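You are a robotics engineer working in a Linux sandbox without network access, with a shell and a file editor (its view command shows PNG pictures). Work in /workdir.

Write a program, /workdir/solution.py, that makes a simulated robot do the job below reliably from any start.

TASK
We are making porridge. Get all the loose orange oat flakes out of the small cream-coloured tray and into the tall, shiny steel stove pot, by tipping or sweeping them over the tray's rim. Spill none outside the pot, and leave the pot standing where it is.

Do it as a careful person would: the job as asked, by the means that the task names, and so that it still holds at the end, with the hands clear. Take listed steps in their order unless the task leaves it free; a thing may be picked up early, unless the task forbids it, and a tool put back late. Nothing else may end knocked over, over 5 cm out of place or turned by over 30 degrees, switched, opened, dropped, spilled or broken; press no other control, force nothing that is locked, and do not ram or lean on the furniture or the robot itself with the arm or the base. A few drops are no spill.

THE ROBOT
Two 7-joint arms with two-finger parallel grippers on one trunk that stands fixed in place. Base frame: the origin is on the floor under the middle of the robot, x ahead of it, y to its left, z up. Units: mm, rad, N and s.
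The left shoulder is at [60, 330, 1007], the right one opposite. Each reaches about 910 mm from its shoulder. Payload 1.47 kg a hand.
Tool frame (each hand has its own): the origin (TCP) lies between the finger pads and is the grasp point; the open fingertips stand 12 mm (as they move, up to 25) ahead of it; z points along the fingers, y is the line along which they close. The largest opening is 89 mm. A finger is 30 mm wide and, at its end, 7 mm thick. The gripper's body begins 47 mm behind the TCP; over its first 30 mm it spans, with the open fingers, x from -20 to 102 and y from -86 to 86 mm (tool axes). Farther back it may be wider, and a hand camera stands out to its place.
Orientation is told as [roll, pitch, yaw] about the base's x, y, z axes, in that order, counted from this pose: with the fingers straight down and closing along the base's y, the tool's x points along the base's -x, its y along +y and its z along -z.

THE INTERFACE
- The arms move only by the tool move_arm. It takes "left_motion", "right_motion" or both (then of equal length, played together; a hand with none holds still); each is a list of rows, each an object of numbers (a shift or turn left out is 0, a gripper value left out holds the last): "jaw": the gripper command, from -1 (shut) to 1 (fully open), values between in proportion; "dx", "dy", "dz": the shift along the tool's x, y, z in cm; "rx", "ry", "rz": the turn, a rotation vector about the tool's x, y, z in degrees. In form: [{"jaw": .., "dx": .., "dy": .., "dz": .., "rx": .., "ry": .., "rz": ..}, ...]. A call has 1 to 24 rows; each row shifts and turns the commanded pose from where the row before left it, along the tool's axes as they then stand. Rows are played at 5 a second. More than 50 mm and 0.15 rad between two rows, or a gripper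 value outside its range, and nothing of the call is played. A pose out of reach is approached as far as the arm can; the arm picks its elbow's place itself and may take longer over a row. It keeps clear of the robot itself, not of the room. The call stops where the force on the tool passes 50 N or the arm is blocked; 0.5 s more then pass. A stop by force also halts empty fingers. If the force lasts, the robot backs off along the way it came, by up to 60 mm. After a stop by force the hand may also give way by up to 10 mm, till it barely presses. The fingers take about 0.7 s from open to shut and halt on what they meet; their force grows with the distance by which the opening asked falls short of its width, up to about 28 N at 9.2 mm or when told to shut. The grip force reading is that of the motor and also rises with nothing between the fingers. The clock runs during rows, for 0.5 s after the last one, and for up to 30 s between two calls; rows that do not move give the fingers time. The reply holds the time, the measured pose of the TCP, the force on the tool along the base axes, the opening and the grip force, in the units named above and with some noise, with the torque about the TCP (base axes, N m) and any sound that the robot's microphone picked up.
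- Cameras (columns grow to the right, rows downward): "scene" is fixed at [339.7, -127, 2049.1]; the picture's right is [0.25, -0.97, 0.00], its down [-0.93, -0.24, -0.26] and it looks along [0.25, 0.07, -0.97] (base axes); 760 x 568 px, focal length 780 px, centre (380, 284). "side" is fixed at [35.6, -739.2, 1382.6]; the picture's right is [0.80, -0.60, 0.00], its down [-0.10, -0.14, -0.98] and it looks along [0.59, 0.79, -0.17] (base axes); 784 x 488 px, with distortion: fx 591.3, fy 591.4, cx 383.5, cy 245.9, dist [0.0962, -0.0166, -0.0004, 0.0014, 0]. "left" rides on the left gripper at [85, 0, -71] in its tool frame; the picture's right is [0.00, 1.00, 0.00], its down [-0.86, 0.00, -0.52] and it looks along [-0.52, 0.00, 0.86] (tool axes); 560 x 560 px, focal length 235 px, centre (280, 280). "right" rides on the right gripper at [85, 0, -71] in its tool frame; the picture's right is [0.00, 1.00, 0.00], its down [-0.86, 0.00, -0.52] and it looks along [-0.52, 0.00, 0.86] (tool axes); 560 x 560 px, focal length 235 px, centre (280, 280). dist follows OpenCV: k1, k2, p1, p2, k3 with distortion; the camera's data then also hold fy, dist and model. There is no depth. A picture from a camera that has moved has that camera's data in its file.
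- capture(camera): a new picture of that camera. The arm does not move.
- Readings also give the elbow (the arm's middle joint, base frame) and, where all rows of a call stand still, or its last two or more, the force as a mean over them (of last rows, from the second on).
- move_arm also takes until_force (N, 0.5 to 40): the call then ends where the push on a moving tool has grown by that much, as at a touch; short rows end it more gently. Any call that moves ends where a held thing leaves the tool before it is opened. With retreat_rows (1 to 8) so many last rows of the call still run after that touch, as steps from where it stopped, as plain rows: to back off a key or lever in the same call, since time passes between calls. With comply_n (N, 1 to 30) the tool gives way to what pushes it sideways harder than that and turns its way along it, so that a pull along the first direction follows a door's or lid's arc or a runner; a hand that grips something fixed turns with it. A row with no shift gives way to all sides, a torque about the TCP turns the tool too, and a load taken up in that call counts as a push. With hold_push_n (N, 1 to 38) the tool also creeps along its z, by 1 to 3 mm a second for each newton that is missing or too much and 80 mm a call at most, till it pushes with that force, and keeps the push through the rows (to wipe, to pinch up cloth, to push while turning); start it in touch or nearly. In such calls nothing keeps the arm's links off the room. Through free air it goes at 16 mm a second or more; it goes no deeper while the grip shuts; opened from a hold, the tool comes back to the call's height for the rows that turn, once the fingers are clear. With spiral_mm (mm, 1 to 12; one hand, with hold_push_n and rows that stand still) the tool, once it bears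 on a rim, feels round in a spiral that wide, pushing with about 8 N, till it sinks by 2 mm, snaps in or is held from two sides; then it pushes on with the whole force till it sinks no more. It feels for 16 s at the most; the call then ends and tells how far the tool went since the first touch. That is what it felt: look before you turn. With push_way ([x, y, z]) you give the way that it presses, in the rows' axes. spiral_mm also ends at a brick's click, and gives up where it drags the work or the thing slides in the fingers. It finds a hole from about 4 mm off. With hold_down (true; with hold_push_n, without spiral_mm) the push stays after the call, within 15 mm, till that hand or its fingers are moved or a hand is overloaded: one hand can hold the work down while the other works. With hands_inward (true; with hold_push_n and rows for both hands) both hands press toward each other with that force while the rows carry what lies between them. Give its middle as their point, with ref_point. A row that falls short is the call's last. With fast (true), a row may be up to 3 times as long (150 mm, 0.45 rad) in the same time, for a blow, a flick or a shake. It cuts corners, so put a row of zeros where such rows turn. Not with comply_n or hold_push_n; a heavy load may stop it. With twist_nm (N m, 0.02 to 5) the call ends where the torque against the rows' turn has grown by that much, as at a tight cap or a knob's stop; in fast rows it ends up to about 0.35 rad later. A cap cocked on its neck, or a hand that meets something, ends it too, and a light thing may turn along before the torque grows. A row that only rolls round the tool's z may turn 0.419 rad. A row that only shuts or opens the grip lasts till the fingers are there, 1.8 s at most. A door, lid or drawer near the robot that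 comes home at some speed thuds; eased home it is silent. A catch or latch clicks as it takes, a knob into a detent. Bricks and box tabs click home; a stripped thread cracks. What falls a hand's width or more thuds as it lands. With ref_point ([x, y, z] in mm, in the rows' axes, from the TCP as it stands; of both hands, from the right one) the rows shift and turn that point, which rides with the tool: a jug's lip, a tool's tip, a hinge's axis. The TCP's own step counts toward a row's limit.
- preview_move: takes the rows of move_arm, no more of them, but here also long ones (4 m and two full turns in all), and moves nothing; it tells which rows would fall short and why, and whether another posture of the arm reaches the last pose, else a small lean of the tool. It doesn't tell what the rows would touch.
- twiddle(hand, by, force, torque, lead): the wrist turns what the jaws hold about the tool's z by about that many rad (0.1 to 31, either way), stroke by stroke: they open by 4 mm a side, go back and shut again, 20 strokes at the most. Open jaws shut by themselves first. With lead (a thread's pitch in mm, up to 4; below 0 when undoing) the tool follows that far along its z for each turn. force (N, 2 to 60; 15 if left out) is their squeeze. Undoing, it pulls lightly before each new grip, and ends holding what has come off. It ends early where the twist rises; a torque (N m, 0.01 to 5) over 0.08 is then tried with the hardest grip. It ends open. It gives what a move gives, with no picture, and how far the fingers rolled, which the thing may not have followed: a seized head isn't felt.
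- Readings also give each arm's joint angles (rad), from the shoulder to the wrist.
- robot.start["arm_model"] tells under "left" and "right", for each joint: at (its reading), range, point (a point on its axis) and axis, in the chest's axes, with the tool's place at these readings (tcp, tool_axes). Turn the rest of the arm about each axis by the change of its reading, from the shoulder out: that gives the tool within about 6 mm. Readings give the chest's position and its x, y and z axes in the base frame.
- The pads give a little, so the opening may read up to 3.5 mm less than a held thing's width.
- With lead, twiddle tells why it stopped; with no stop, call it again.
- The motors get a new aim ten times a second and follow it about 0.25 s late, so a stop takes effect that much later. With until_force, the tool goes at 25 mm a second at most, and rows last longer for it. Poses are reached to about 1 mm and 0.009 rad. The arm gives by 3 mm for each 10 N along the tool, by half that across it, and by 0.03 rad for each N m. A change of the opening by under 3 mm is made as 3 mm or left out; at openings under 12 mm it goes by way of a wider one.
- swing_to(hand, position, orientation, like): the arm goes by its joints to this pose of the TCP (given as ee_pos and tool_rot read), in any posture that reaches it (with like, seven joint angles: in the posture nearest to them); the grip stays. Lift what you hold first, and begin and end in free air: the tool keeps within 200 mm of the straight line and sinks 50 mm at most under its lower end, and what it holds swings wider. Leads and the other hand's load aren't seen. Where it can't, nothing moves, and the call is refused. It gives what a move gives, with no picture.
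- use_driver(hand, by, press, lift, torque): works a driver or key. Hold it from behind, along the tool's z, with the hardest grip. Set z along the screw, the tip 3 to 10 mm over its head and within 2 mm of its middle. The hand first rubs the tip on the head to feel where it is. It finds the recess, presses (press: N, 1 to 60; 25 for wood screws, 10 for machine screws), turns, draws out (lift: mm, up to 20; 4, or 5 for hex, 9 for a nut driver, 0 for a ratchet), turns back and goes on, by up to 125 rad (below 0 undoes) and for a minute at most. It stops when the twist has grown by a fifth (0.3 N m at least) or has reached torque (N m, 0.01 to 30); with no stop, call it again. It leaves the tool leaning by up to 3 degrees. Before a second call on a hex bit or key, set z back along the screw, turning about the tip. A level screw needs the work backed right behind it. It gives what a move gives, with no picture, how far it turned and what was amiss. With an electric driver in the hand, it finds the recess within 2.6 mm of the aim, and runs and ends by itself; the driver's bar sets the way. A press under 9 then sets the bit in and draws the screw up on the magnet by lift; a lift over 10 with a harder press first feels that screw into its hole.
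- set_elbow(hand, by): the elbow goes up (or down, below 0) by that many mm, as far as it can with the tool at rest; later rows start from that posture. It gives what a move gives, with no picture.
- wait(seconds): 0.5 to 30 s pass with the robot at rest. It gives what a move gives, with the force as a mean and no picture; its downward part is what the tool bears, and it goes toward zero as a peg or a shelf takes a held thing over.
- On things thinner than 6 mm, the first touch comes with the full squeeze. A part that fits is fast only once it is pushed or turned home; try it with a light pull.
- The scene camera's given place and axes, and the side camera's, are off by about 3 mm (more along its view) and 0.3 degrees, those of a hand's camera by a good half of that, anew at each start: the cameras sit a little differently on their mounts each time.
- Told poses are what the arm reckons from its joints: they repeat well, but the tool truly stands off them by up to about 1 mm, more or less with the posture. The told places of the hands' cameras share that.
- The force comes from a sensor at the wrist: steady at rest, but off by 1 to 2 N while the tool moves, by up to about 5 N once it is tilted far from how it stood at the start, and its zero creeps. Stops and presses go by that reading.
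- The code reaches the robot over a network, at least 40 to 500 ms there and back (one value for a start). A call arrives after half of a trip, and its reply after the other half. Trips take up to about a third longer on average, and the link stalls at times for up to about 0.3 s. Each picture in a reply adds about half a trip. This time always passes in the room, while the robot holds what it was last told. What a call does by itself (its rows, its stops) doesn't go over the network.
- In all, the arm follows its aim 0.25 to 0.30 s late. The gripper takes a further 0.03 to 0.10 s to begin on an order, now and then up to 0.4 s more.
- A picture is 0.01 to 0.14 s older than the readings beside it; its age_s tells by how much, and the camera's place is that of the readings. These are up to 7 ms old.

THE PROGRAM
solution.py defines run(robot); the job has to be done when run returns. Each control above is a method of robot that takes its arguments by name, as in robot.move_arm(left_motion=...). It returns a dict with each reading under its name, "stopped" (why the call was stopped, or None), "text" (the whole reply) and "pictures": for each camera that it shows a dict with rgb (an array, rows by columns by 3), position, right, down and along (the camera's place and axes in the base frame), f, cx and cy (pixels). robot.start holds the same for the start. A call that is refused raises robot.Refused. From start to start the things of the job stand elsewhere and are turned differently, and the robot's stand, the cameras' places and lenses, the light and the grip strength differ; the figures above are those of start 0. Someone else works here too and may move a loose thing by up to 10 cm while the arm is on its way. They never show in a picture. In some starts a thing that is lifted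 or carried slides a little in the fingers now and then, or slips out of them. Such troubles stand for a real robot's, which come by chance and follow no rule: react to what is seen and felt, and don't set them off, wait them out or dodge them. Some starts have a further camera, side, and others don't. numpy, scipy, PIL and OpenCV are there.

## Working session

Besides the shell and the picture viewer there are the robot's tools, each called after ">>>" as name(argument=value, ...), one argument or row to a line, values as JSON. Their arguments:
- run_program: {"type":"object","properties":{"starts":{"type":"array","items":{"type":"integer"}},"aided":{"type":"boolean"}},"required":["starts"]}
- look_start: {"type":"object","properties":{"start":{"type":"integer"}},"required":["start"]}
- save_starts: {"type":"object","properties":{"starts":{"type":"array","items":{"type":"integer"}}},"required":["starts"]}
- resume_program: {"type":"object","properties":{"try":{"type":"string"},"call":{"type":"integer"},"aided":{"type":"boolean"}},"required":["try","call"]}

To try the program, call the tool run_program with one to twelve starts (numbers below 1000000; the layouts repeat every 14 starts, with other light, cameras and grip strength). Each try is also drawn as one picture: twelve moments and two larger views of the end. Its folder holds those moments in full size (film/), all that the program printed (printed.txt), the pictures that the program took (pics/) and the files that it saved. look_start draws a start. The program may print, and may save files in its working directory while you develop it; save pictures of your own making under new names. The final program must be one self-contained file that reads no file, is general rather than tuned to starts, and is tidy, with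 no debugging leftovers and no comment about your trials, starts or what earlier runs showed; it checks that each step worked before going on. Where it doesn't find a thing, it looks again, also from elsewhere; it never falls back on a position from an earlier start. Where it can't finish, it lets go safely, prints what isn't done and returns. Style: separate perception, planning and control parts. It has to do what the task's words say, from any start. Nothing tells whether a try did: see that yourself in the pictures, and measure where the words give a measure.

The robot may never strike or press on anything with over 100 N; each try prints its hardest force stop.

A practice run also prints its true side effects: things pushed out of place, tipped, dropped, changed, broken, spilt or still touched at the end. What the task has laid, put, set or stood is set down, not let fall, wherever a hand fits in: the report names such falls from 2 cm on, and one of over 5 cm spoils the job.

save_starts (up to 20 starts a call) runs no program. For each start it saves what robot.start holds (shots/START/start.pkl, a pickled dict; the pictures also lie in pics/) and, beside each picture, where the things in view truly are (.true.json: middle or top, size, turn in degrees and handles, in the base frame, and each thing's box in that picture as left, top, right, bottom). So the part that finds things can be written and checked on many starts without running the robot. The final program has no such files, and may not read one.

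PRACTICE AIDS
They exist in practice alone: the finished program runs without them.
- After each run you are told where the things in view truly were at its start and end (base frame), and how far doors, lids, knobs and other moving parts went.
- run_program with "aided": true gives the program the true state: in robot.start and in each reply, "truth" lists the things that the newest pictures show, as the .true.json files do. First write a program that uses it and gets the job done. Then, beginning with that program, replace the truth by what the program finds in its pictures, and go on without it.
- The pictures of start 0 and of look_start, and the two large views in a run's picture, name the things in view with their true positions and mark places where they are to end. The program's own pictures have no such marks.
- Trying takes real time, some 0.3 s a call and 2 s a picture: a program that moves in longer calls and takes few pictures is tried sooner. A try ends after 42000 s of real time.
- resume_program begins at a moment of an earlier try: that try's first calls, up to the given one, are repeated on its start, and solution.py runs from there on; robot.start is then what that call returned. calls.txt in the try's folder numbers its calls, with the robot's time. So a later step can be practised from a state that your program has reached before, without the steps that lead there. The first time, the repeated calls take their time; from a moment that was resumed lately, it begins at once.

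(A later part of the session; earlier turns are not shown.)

View /workdir/w.png

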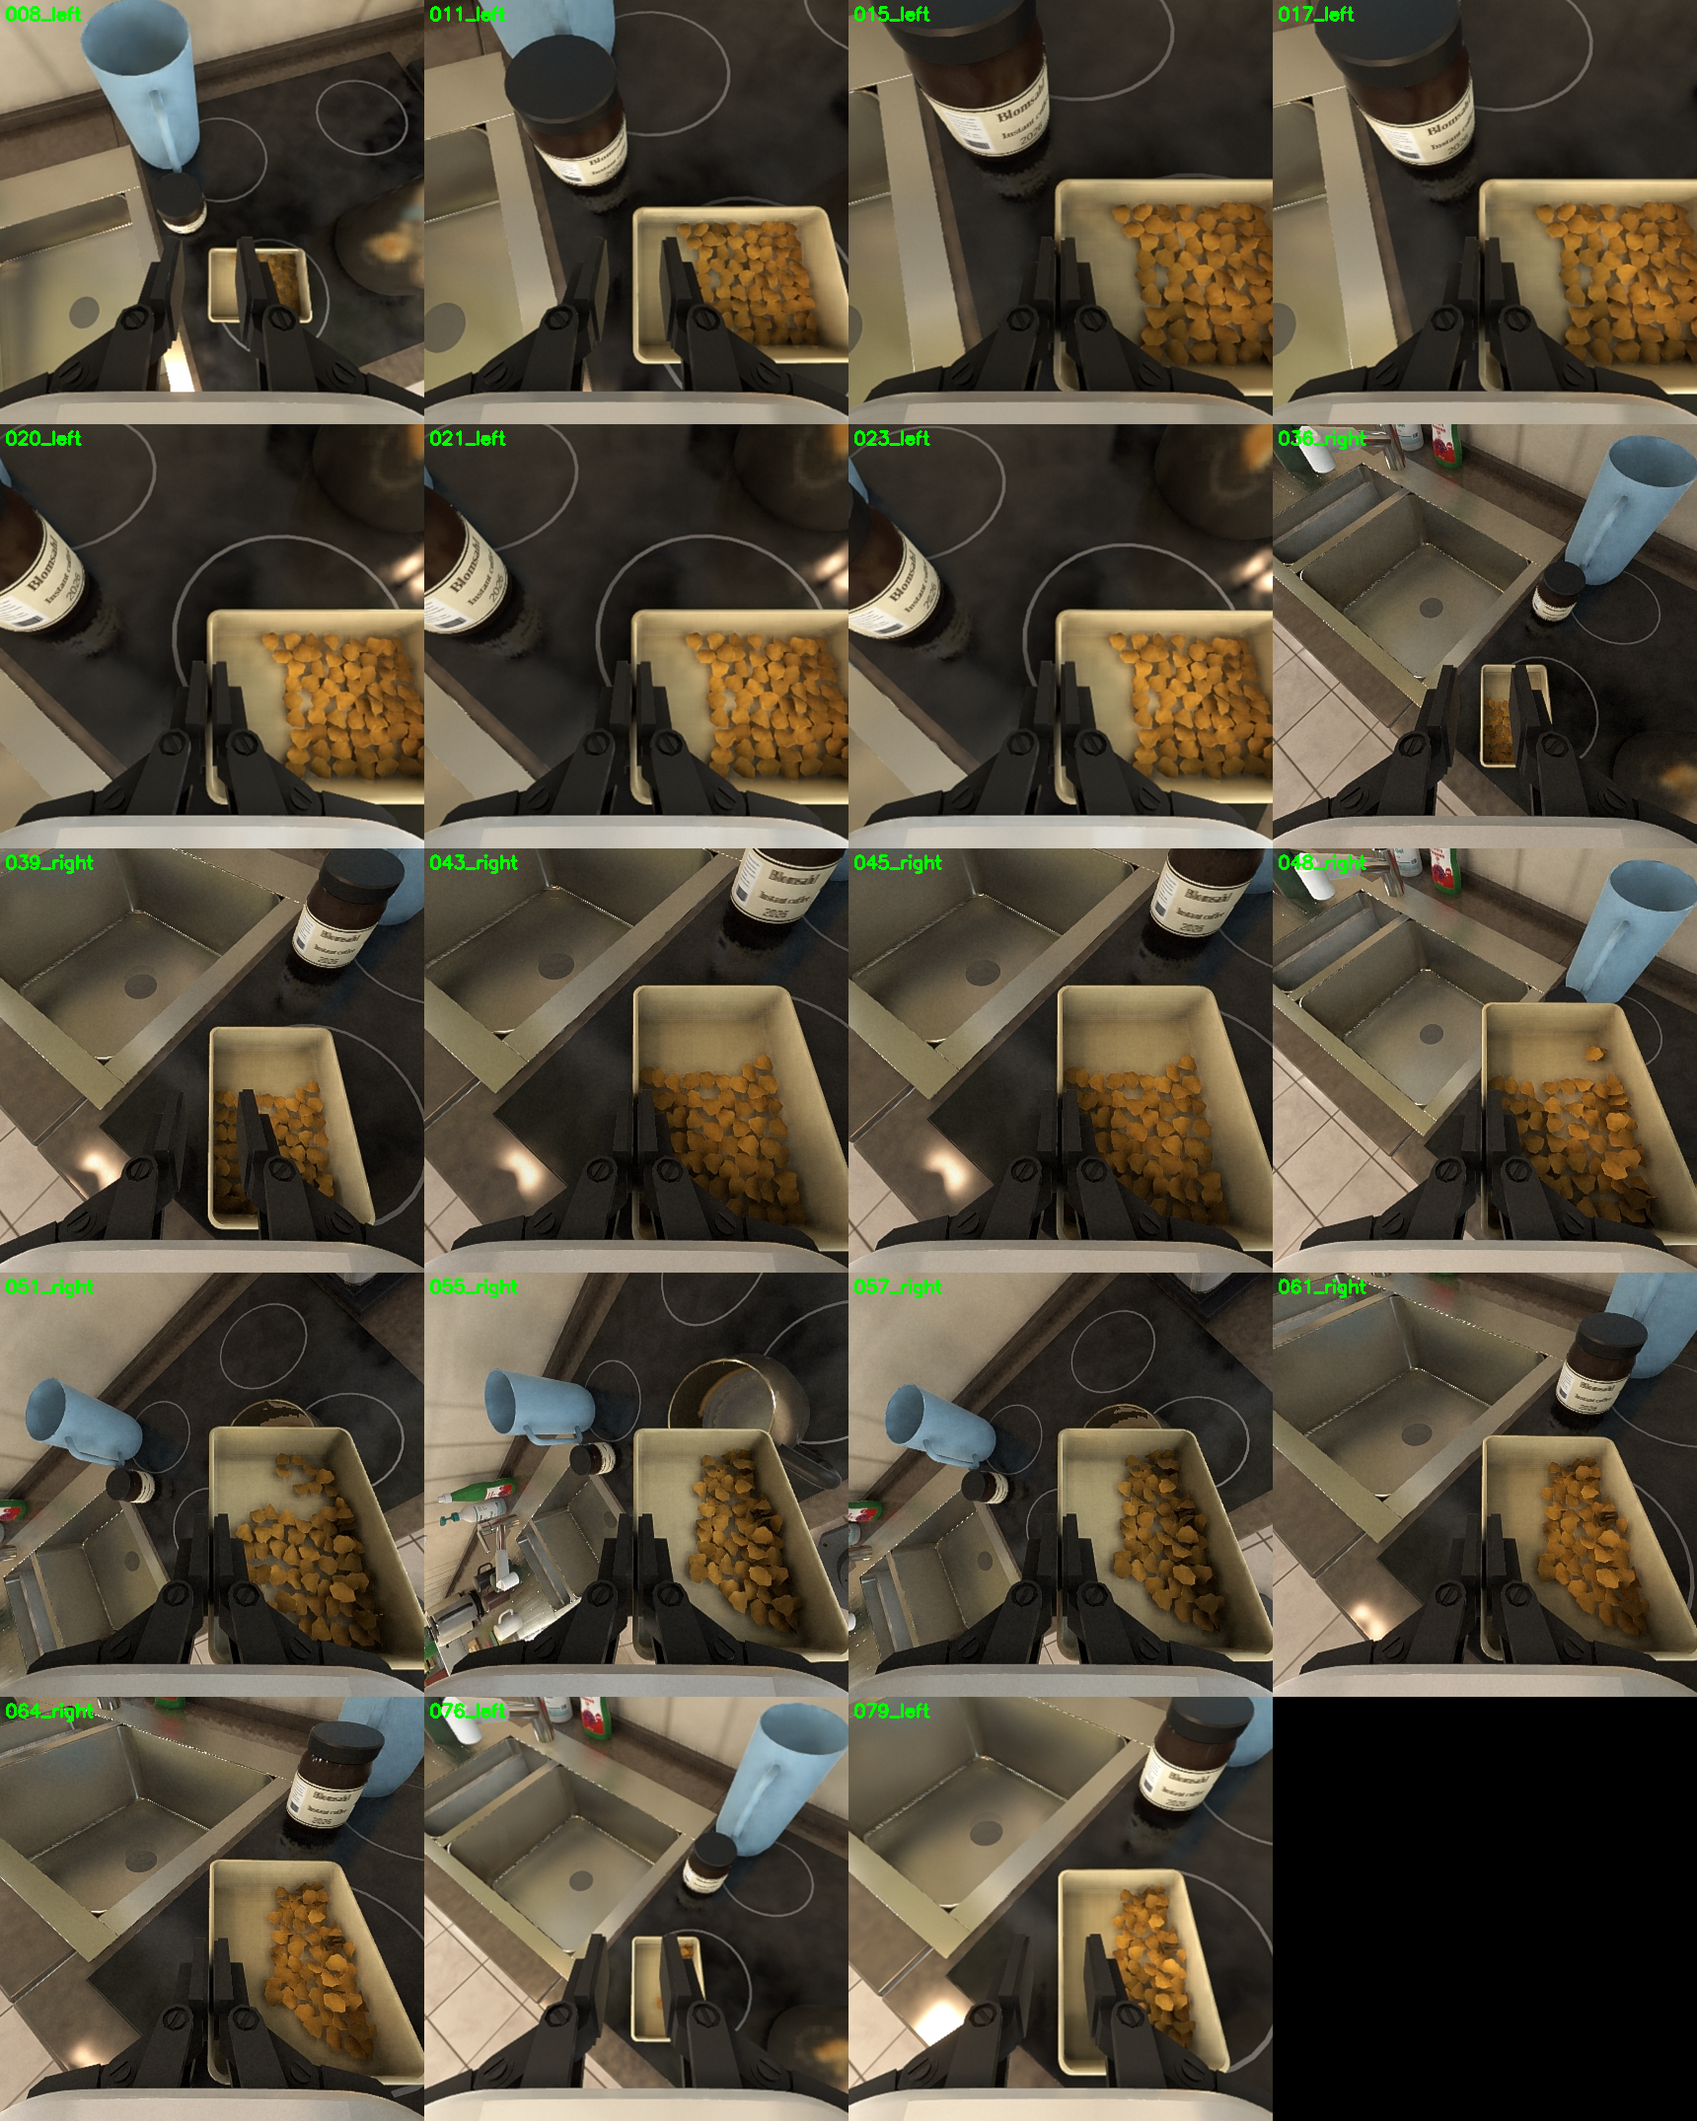

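View /workdir/v.png

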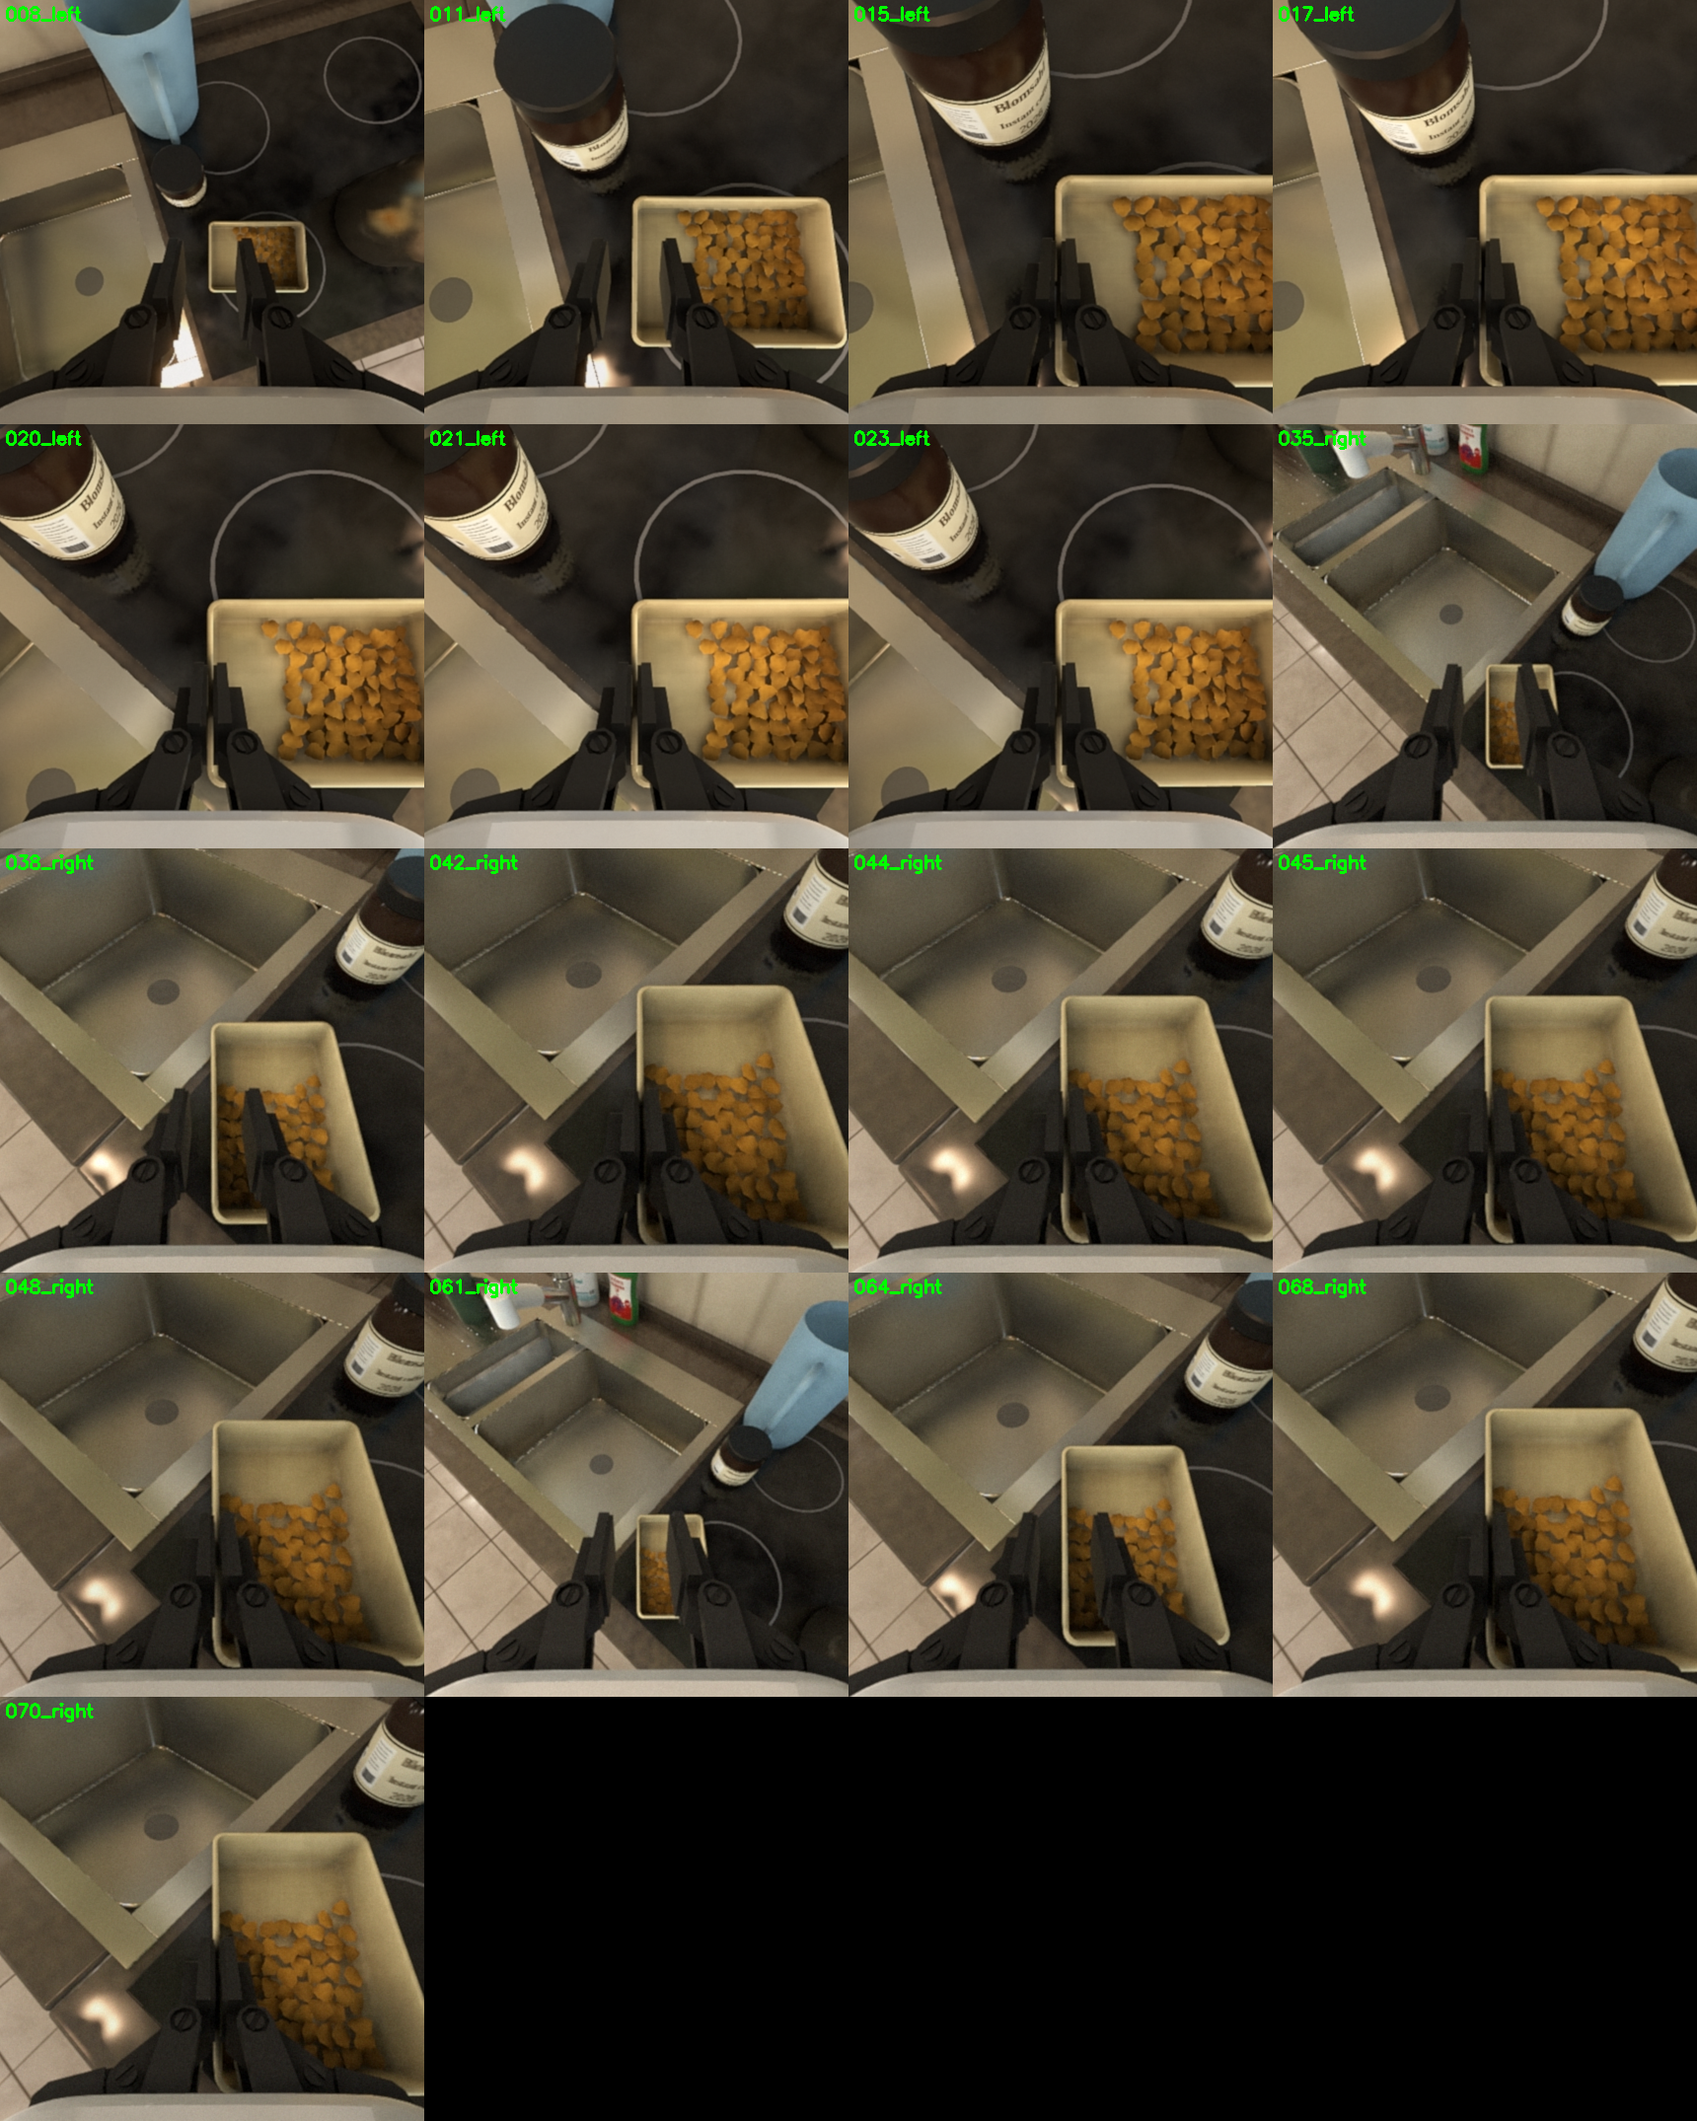

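View /workdir/e0.png

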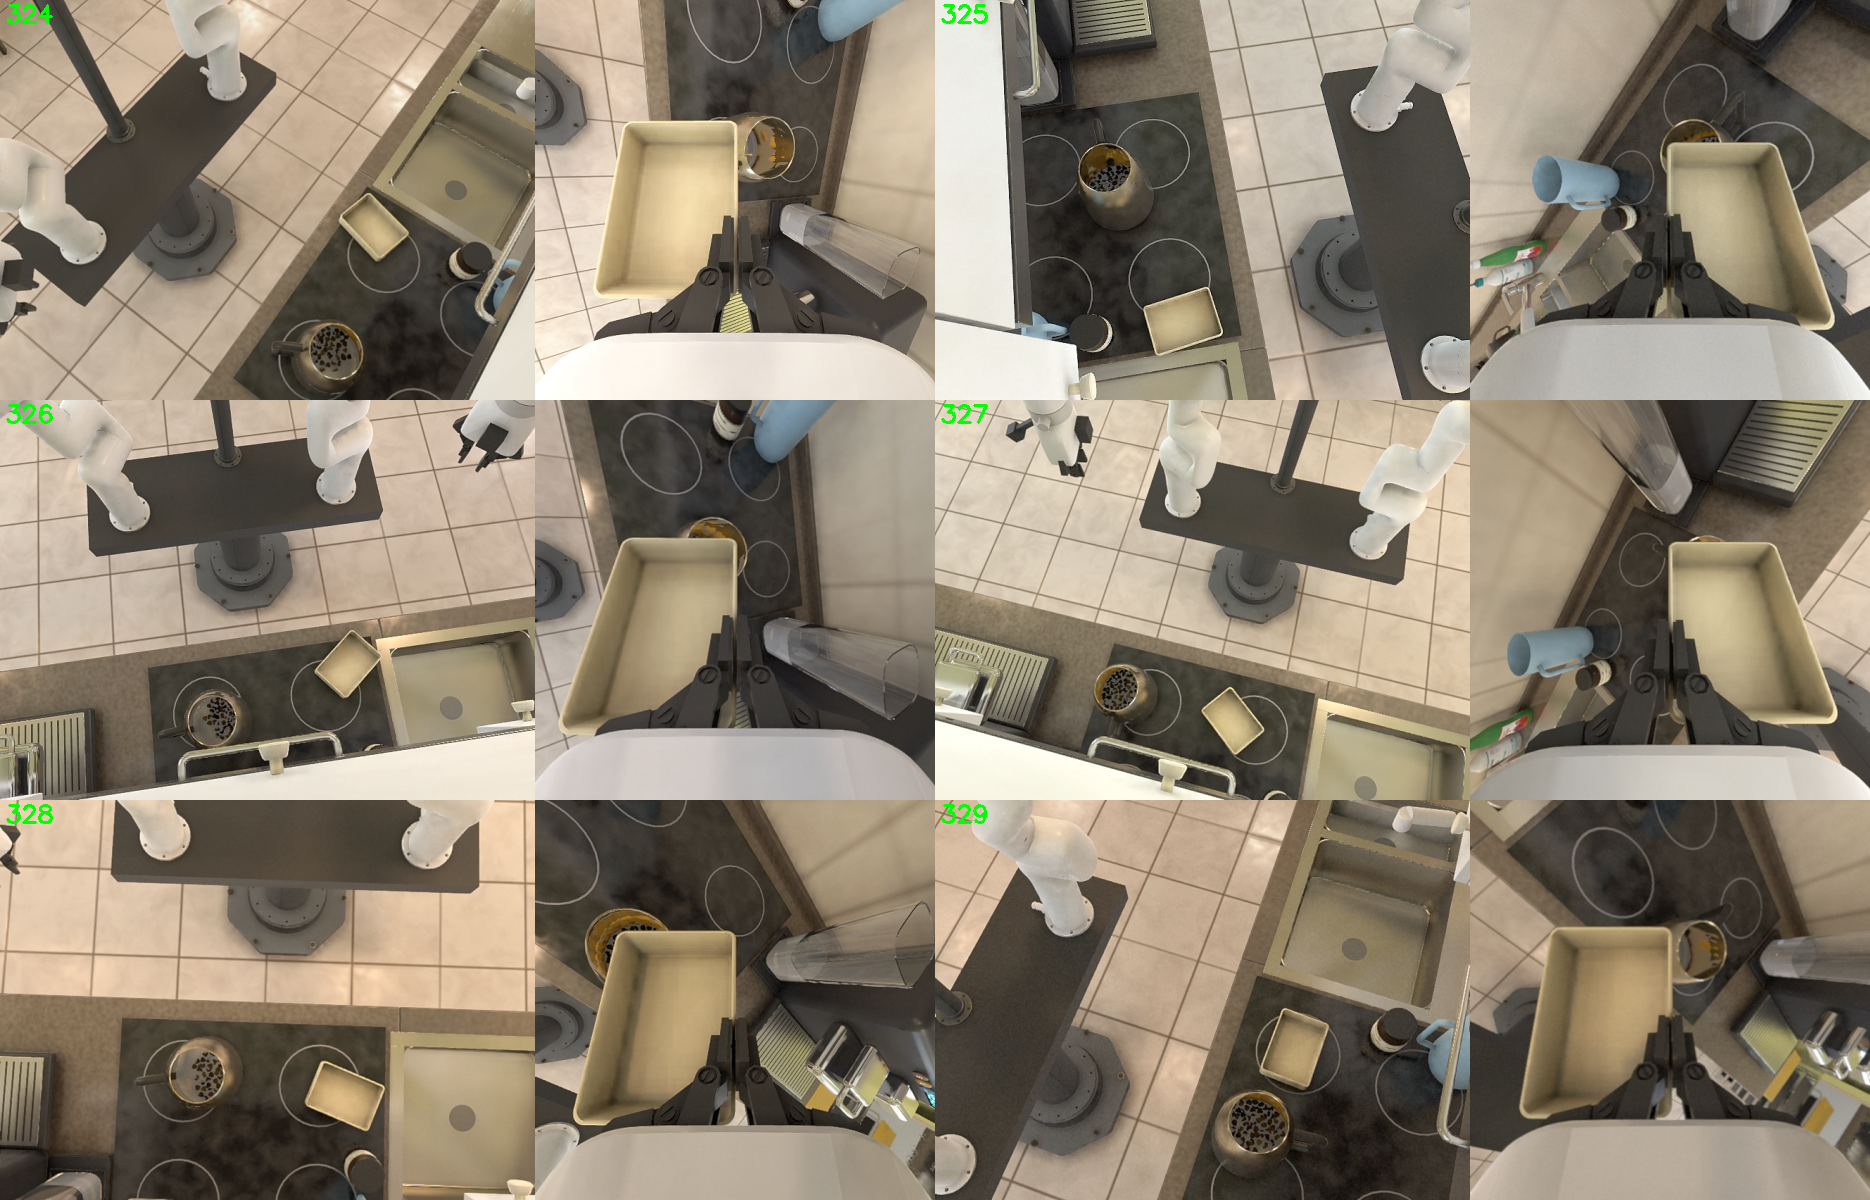

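View /workdir/e1.png

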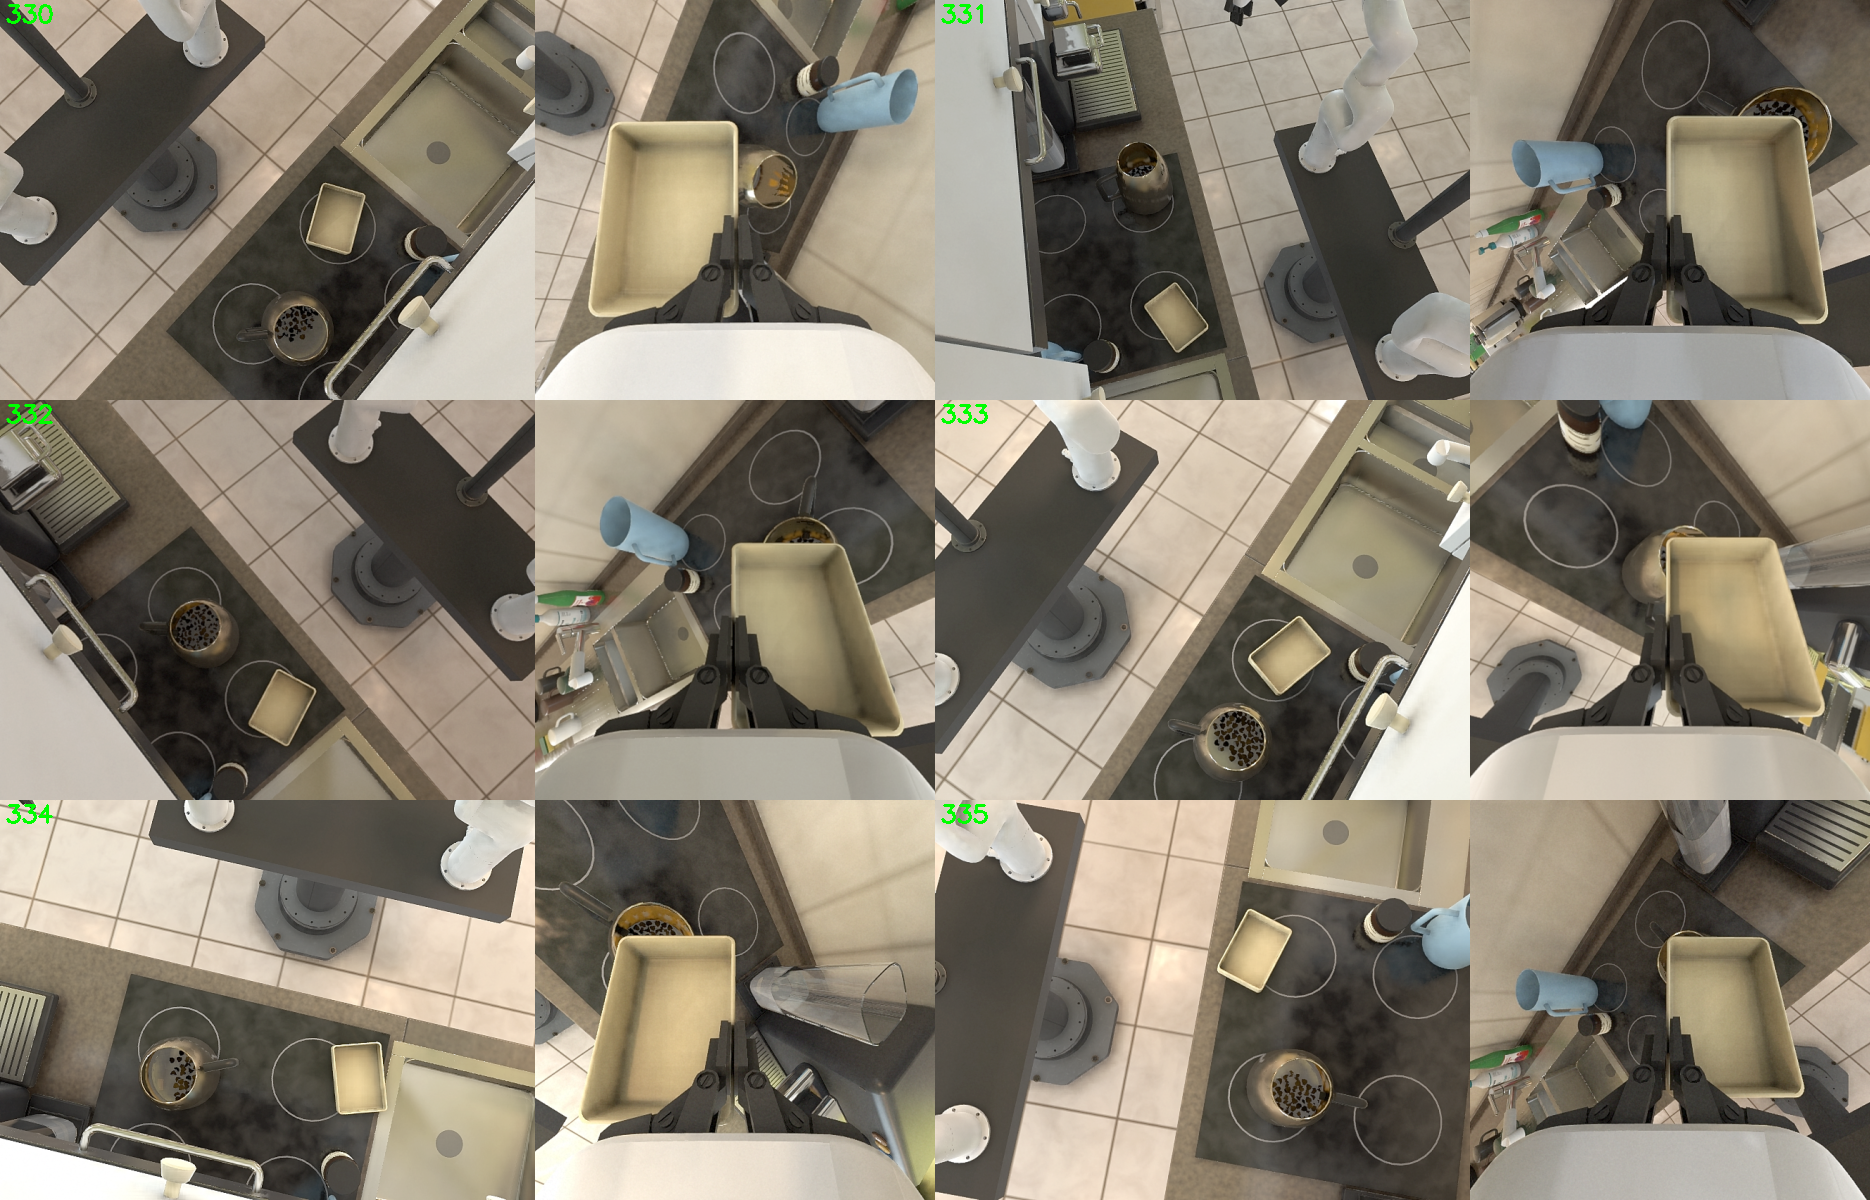

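>>> run_program(
  starts=[336,337,338,339,340,341,342,343,344,345,346,347],
  aided=false,
)

```text
start 336: the program ran to its end; ended at 117 s after 49 calls; force stops 0; side effects: none; picture: runs/017_start336/film.png
truly, at the start (base frame, mm): nut tray middle [669.0, 135.0, 921.0], turned 80.0 degrees; steel stove pot middle [678.0, -226.0, 999.0], turned 0.0 degrees
truly, at the end (base frame, mm): nut tray middle [668.0, 137.0, 921.0], turned 80.0 degrees; steel stove pot middle [678.0, -226.0, 999.0], turned 0.0 degrees; capsule coffee machine capsule lid middle [735.0, -540.0, 1184.0], turned to -0.0 degrees (shut 0.0, open 75.0)
truly, parts that move: hob front left dial turns from -165 (shut) to 0 (open) degrees: 0 at the start, 0 to 0 on the way, 0 at the end; hob back left dial turns from -165 (shut) to 0 (open) degrees: 0 at the start, 0 to 0 on the way, 0 at the end; hob back right dial turns from -165 (shut) to 0 (open) degrees: 0 at the start, 0 to 0 on the way, 0 at the end; hob front right dial turns from -165 (shut) to 0 (open) degrees: 0 at the start, 0 to 0 on the way, 0 at the end; cooker hood pull-out screen slides from 0 (shut) to 160 (open) mm: 0 at the start, 0 to 0 on the way, 0 at the end; capsule coffee machine capsule lid turns from 0 (shut) to 75 (open) degrees: -0 at the start, -0 to -0 on the way, -0 at the end; capsule coffee machine espresso key slides from 0 (shut) to 2 (open) mm: -0 at the start, -0 to -0 on the way, -0 at the end; capsule coffee machine lungo key slides from 0 (shut) to 2 (open) mm: -0 at the start, -0 to -0 on the way, -0 at the end
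Done: the flakes are in the pot and the tray is back in its place.

start 337: the program ran to its end; ended at 115 s after 47 calls; force stops 0; side effects: none; picture: runs/017_start337/film.png
truly, at the start (base frame, mm): nut tray middle [634.0, 158.0, 921.0], turned 177.0 degrees; steel stove pot middle [651.0, -119.0, 999.0], turned 164.0 degrees
truly, at the end (base frame, mm): nut tray middle [633.0, 158.0, 921.0], turned 177.0 degrees; steel stove pot middle [651.0, -119.0, 999.0], turned 164.0 degrees; capsule coffee machine capsule lid middle [735.0, -540.0, 1184.0], turned to -0.0 degrees (shut 0.0, open 75.0)
truly, parts that move: hob front left dial turns from -165 (shut) to 0 (open) degrees: 0 at the start, 0 to 0 on the way, 0 at the end; hob back left dial turns from -165 (shut) to 0 (open) degrees: 0 at the start, 0 to 0 on the way, 0 at the end; hob back right dial turns from -165 (shut) to 0 (open) degrees: 0 at the start, 0 to 0 on the way, 0 at the end; hob front right dial turns from -165 (shut) to 0 (open) degrees: 0 at the start, 0 to 0 on the way, 0 at the end; cooker hood pull-out screen slides from 0 (shut) to 160 (open) mm: 0 at the start, 0 to 0 on the way, 0 at the end; capsule coffee machine capsule lid turns from 0 (shut) to 75 (open) degrees: -0 at the start, -0 to -0 on the way, -0 at the end; capsule coffee machine espresso key slides from 0 (shut) to 2 (open) mm: -0 at the start, -0 to -0 on the way, -0 at the end
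Done: the flakes are in the pot and the tray is back in its place.

start 338: the program ran to its end; ended at 151 s after 64 calls; force stops 0; side effects: none; picture: runs/017_start338/film.png
truly, at the start (base frame, mm): nut tray middle [700.0, 103.0, 921.0], turned -15.0 degrees; steel stove pot middle [752.0, -232.0, 999.0], turned -152.0 degrees
truly, at the end (base frame, mm): nut tray middle [700.0, 105.0, 921.0], turned -14.0 degrees; steel stove pot middle [752.0, -232.0, 999.0], turned -152.0 degrees
truly, parts that move: hob front left dial turns from -165 (shut) to 0 (open) degrees: 0 at the start, 0 to 0 on the way, 0 at the end; hob back left dial turns from -165 (shut) to 0 (open) degrees: 0 at the start, 0 to 0 on the way, 0 at the end; hob back right dial turns from -165 (shut) to 0 (open) degrees: 0 at the start, 0 to 0 on the way, 0 at the end; hob front right dial turns from -165 (shut) to 0 (open) degrees: 0 at the start, 0 to 0 on the way, 0 at the end; cooker hood pull-out screen slides from 0 (shut) to 160 (open) mm: 0 at the start, 0 to 0 on the way, 0 at the end; capsule coffee machine capsule lid turns from 0 (shut) to 75 (open) degrees: -0 at the start, -0 to -0 on the way, -0 at the end; capsule coffee machine espresso key slides from 0 (shut) to 2 (open) mm: -0 at the start, -0 to -0 on the way, -0 at the end; capsule coffee machine lungo key slides from 0 (shut) to 2 (open) mm: -0 at the start, -0 to -0 on the way, -0 at the end
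Looking again: the tray is sliding out of the fingers.
Done: the flakes are in the pot and the tray is back in its place.

start 339: the program ran to its end; ended at 108 s after 48 calls; force stops 0; side effects: none; picture: runs/017_start339/film.png
truly, at the start (base frame, mm): nut tray middle [645.0, 152.0, 921.0], turned 8.0 degrees; steel stove pot middle [745.0, -155.0, 999.0], turned -85.0 degrees
truly, at the end (base frame, mm): nut tray middle [645.0, 152.0, 921.0], turned 8.0 degrees; steel stove pot middle [745.0, -155.0, 999.0], turned -85.0 degrees; capsule coffee machine capsule lid middle [735.0, -590.0, 1184.0], turned to -0.0 degrees (shut 0.0, open 75.0)
truly, parts that move: hob front left dial turns from -165 (shut) to 0 (open) degrees: 0 at the start, 0 to 0 on the way, 0 at the end; hob back left dial turns from -165 (shut) to 0 (open) degrees: 0 at the start, 0 to 0 on the way, 0 at the end; hob back right dial turns from -165 (shut) to 0 (open) degrees: 0 at the start, 0 to 0 on the way, 0 at the end; hob front right dial turns from -165 (shut) to 0 (open) degrees: 0 at the start, 0 to 0 on the way, 0 at the end; cooker hood pull-out screen slides from 0 (shut) to 160 (open) mm: 0 at the start, 0 to 0 on the way, 0 at the end; capsule coffee machine capsule lid turns from 0 (shut) to 75 (open) degrees: -0 at the start, -0 to -0 on the way, -0 at the end
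Not done: the tray is empty and back in its place, but some flakes lie outside the pot.

start 340: the program ran to its end; ended at 243 s after 105 calls; force stops 0; side effects: none; picture: runs/017_start340/film.png
truly, at the start (base frame, mm): nut tray middle [643.0, 226.0, 921.0], turned -51.0 degrees; steel stove pot middle [740.0, -126.0, 999.0], turned -83.0 degrees
truly, at the end (base frame, mm): nut tray middle [642.0, 227.0, 921.0], turned -52.0 degrees; steel stove pot middle [740.0, -126.0, 999.0], turned -83.0 degrees
truly, parts that move: hob front left dial turns from -165 (shut) to 0 (open) degrees: 0 at the start, 0 to 0 on the way, 0 at the end; hob back left dial turns from -165 (shut) to 0 (open) degrees: 0 at the start, 0 to 0 on the way, 0 at the end; hob back right dial turns from -165 (shut) to 0 (open) degrees: 0 at the start, 0 to 0 on the way, 0 at the end; hob front right dial turns from -165 (shut) to 0 (open) degrees: 0 at the start, 0 to 0 on the way, 0 at the end; capsule coffee machine capsule lid turns from 0 (shut) to 75 (open) degrees: -0 at the start, -0 to -0 on the way, -0 at the end; cooker hood pull-out screen slides from 0 (shut) to 160 (open) mm: 0 at the start, 0 to 0 on the way, 0 at the end
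Looking again: the tray is not where it was.
Done: the flakes are in the pot and the tray is back in its place.

start 341: the program ran to its end; ended at 120 s after 49 calls; force stops 0; side effects: none; picture: runs/017_start341/film.png
truly, at the start (base frame, mm): nut tray middle [752.0, -3.0, 921.0], turned 52.0 degrees; steel stove pot middle [780.0, -282.0, 999.0], turned 3.0 degrees
truly, at the end (base frame, mm): nut tray middle [752.0, -2.0, 921.0], turned 52.0 degrees; steel stove pot middle [780.0, -282.0, 999.0], turned 3.0 degrees
truly, parts that move: hob front left dial turns from -165 (shut) to 0 (open) degrees: 0 at the start, 0 to 0 on the way, 0 at the end; hob back left dial turns from -165 (shut) to 0 (open) degrees: 0 at the start, 0 to 0 on the way, 0 at the end; hob back right dial turns from -165 (shut) to 0 (open) degrees: 0 at the start, 0 to 0 on the way, 0 at the end; hob front right dial turns from -165 (shut) to 0 (open) degrees: 0 at the start, 0 to 0 on the way, 0 at the end; capsule coffee machine capsule lid turns from 0 (shut) to 75 (open) degrees: -0 at the start, -0 to -0 on the way, -0 at the end; cooker hood pull-out screen slides from 0 (shut) to 160 (open) mm: 0 at the start, 0 to 0 on the way, 0 at the end
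Done: the flakes are in the pot and the tray is back in its place.

start 342: the program ran to its end; ended at 208 s after 89 calls; force stops 0; side effects: none; picture: runs/017_start342/film.png
truly, at the start (base frame, mm): nut tray middle [678.0, 111.0, 921.0], turned -111.0 degrees; steel stove pot middle [642.0, -202.0, 999.0], turned -81.0 degrees
truly, at the end (base frame, mm): nut tray middle [677.0, 111.0, 921.0], turned -111.0 degrees; steel stove pot middle [642.0, -202.0, 999.0], turned -81.0 degrees; capsule coffee machine capsule lid middle [735.0, -590.0, 1184.0], turned to -0.0 degrees (shut 0.0, open 75.0)
truly, parts that move: capsule coffee machine capsule lid turns from 0 (shut) to 75 (open) degrees: -0 at the start, -0 to -0 on the way, -0 at the end; hob front left dial turns from -165 (shut) to 0 (open) degrees: 0 at the start, 0 to 0 on the way, 0 at the end; hob back left dial turns from -165 (shut) to 0 (open) degrees: 0 at the start, 0 to 0 on the way, 0 at the end; hob back right dial turns from -165 (shut) to 0 (open) degrees: 0 at the start, 0 to 0 on the way, 0 at the end; hob front right dial turns from -165 (shut) to 0 (open) degrees: 0 at the start, 0 to 0 on the way, 0 at the end; capsule coffee machine espresso key slides from 0 (shut) to 2 (open) mm: -0 at the start, -0 to -0 on the way, -0 at the end; cooker hood pull-out screen slides from 0 (shut) to 160 (open) mm: 0 at the start, 0 to 0 on the way, 0 at the end; capsule coffee machine lungo key slides from 0 (shut) to 2 (open) mm: -0 at the start, -0 to -0 on the way, -0 at the end
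Done: the flakes are in the pot and the tray is back in its place.

start 343: the program ran to its end; ended at 130 s after 49 calls; force stops 0; side effects: none; picture: runs/017_start343/film.png
truly, at the start (base frame, mm): nut tray middle [699.0, 110.0, 921.0], turned 87.0 degrees; steel stove pot middle [690.0, -85.0, 999.0], turned 5.0 degrees
truly, at the end (base frame, mm): nut tray middle [698.0, 109.0, 921.0], turned 86.0 degrees; steel stove pot middle [690.0, -85.0, 999.0], turned 5.0 degrees
truly, parts that move: hob front left dial turns from -165 (shut) to 0 (open) degrees: 0 at the start, 0 to 0 on the way, 0 at the end; hob back left dial turns from -165 (shut) to 0 (open) degrees: 0 at the start, 0 to 0 on the way, 0 at the end; hob back right dial turns from -165 (shut) to 0 (open) degrees: 0 at the start, 0 to 0 on the way, 0 at the end; hob front right dial turns from -165 (shut) to 0 (open) degrees: 0 at the start, 0 to 0 on the way, 0 at the end; cooker hood pull-out screen slides from 0 (shut) to 160 (open) mm: 0 at the start, 0 to 0 on the way, 0 at the end; capsule coffee machine capsule lid turns from 0 (shut) to 75 (open) degrees: -0 at the start, -0 to -0 on the way, -0 at the end
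Done: the flakes are in the pot and the tray is back in its place.

start 344: the program ran to its end; ended at 230 s after 92 calls; force stops 0; side effects: none; picture: runs/017_start344/film.png
truly, at the start (base frame, mm): nut tray middle [644.0, 166.0, 921.0], turned -65.0 degrees; steel stove pot middle [718.0, -88.0, 999.0], turned -133.0 degrees
truly, at the end (base frame, mm): nut tray middle [643.0, 167.0, 921.0], turned -65.0 degrees; steel stove pot middle [718.0, -88.0, 999.0], turned -133.0 degrees; capsule coffee machine capsule lid middle [735.0, -490.0, 1184.0], turned to -0.0 degrees (shut 0.0, open 75.0)
truly, parts that move: capsule coffee machine capsule lid turns from 0 (shut) to 75 (open) degrees: -0 at the start, -0 to -0 on the way, -0 at the end; hob front left dial turns from -165 (shut) to 0 (open) degrees: 0 at the start, 0 to 0 on the way, 0 at the end; hob back left dial turns from -165 (shut) to 0 (open) degrees: 0 at the start, 0 to 0 on the way, 0 at the end; hob back right dial turns from -165 (shut) to 0 (open) degrees: 0 at the start, 0 to 0 on the way, 0 at the end; hob front right dial turns from -165 (shut) to 0 (open) degrees: 0 at the start, 0 to 0 on the way, 0 at the end; cooker hood pull-out screen slides from 0 (shut) to 160 (open) mm: 0 at the start, 0 to 0 on the way, 0 at the end
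Done: the flakes are in the pot and the tray is back in its place.

start 345: the program ran to its end; ended at 132 s after 48 calls; force stops 0; side effects: none; picture: runs/017_start345/film.png
truly, at the start (base frame, mm): nut tray middle [637.0, 100.0, 921.0], turned -67.0 degrees; steel stove pot middle [665.0, -258.0, 999.0], turned 15.0 degrees
truly, at the end (base frame, mm): nut tray middle [635.0, 98.0, 921.0], turned -66.0 degrees; steel stove pot middle [665.0, -258.0, 999.0], turned 15.0 degrees; capsule coffee machine capsule lid middle [735.0, -590.0, 1184.0], turned to -0.0 degrees (shut 0.0, open 75.0)
truly, parts that move: hob front left dial turns from -165 (shut) to 0 (open) degrees: 0 at the start, 0 to 0 on the way, 0 at the end; hob back left dial turns from -165 (shut) to 0 (open) degrees: 0 at the start, 0 to 0 on the way, 0 at the end; hob back right dial turns from -165 (shut) to 0 (open) degrees: 0 at the start, 0 to 0 on the way, 0 at the end; hob front right dial turns from -165 (shut) to 0 (open) degrees: 0 at the start, 0 to 0 on the way, 0 at the end; cooker hood pull-out screen slides from 0 (shut) to 160 (open) mm: 0 at the start, 0 to 0 on the way, 0 at the end; capsule coffee machine capsule lid turns from 0 (shut) to 75 (open) degrees: -0 at the start, -0 to -0 on the way, -0 at the end
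Done: the flakes are in the pot and the tray is back in its place.

start 346: the program ran to its end; ended at 111 s after 48 calls; force stops 0; side effects: none; picture: runs/017_start346/film.png
truly, at the start (base frame, mm): nut tray middle [687.0, 100.0, 921.0], turned 22.0 degrees; steel stove pot middle [735.0, -149.0, 999.0], turned -42.0 degrees
truly, at the end (base frame, mm): nut tray middle [689.0, 100.0, 921.0], turned 22.0 degrees; steel stove pot middle [735.0, -149.0, 999.0], turned -42.0 degrees
truly, parts that move: hob front left dial turns from -165 (shut) to 0 (open) degrees: 0 at the start, 0 to 0 on the way, 0 at the end; hob back left dial turns from -165 (shut) to 0 (open) degrees: 0 at the start, 0 to 0 on the way, 0 at the end; hob back right dial turns from -165 (shut) to 0 (open) degrees: 0 at the start, 0 to 0 on the way, 0 at the end; hob front right dial turns from -165 (shut) to 0 (open) degrees: 0 at the start, 0 to 0 on the way, 0 at the end; cooker hood pull-out screen slides from 0 (shut) to 160 (open) mm: 0 at the start, 0 to 0 on the way, 0 at the end; capsule coffee machine capsule lid turns from 0 (shut) to 75 (open) degrees: -0 at the start, -0 to -0 on the way, -0 at the end; capsule coffee machine espresso key slides from 0 (shut) to 2 (open) mm: -0 at the start, -0 to -0 on the way, -0 at the end
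Done: the flakes are in the pot and the tray is back in its place.

start 347: the program ran to its end; ended at 224 s after 93 calls; force stops 0; side effects: none; picture: runs/017_start347/film.png
truly, at the start (base frame, mm): nut tray middle [733.0, 130.0, 921.0], turned 72.0 degrees; steel stove pot middle [702.0, -89.0, 999.0], turned -162.0 degrees
truly, at the end (base frame, mm): nut tray middle [733.0, 129.0, 921.0], turned 71.0 degrees; steel stove pot middle [702.0, -89.0, 999.0], turned -162.0 degrees
truly, parts that move: hob front left dial turns from -165 (shut) to 0 (open) degrees: 0 at the start, 0 to 0 on the way, 0 at the end; hob back left dial turns from -165 (shut) to 0 (open) degrees: 0 at the start, 0 to 0 on the way, 0 at the end; hob back right dial turns from -165 (shut) to 0 (open) degrees: 0 at the start, 0 to 0 on the way, 0 at the end; hob front right dial turns from -165 (shut) to 0 (open) degrees: 0 at the start, 0 to 0 on the way, 0 at the end; cooker hood pull-out screen slides from 0 (shut) to 160 (open) mm: 0 at the start, 0 to 0 on the way, 0 at the end; capsule coffee machine capsule lid turns from 0 (shut) to 75 (open) degrees: -0 at the start, -0 to -0 on the way, -0 at the end; capsule coffee machine espresso key slides from 0 (shut) to 2 (open) mm: -0 at the start, -0 to -0 on the way, -0 at the end
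Done: the flakes are in the pot and the tray is back in its place.
```

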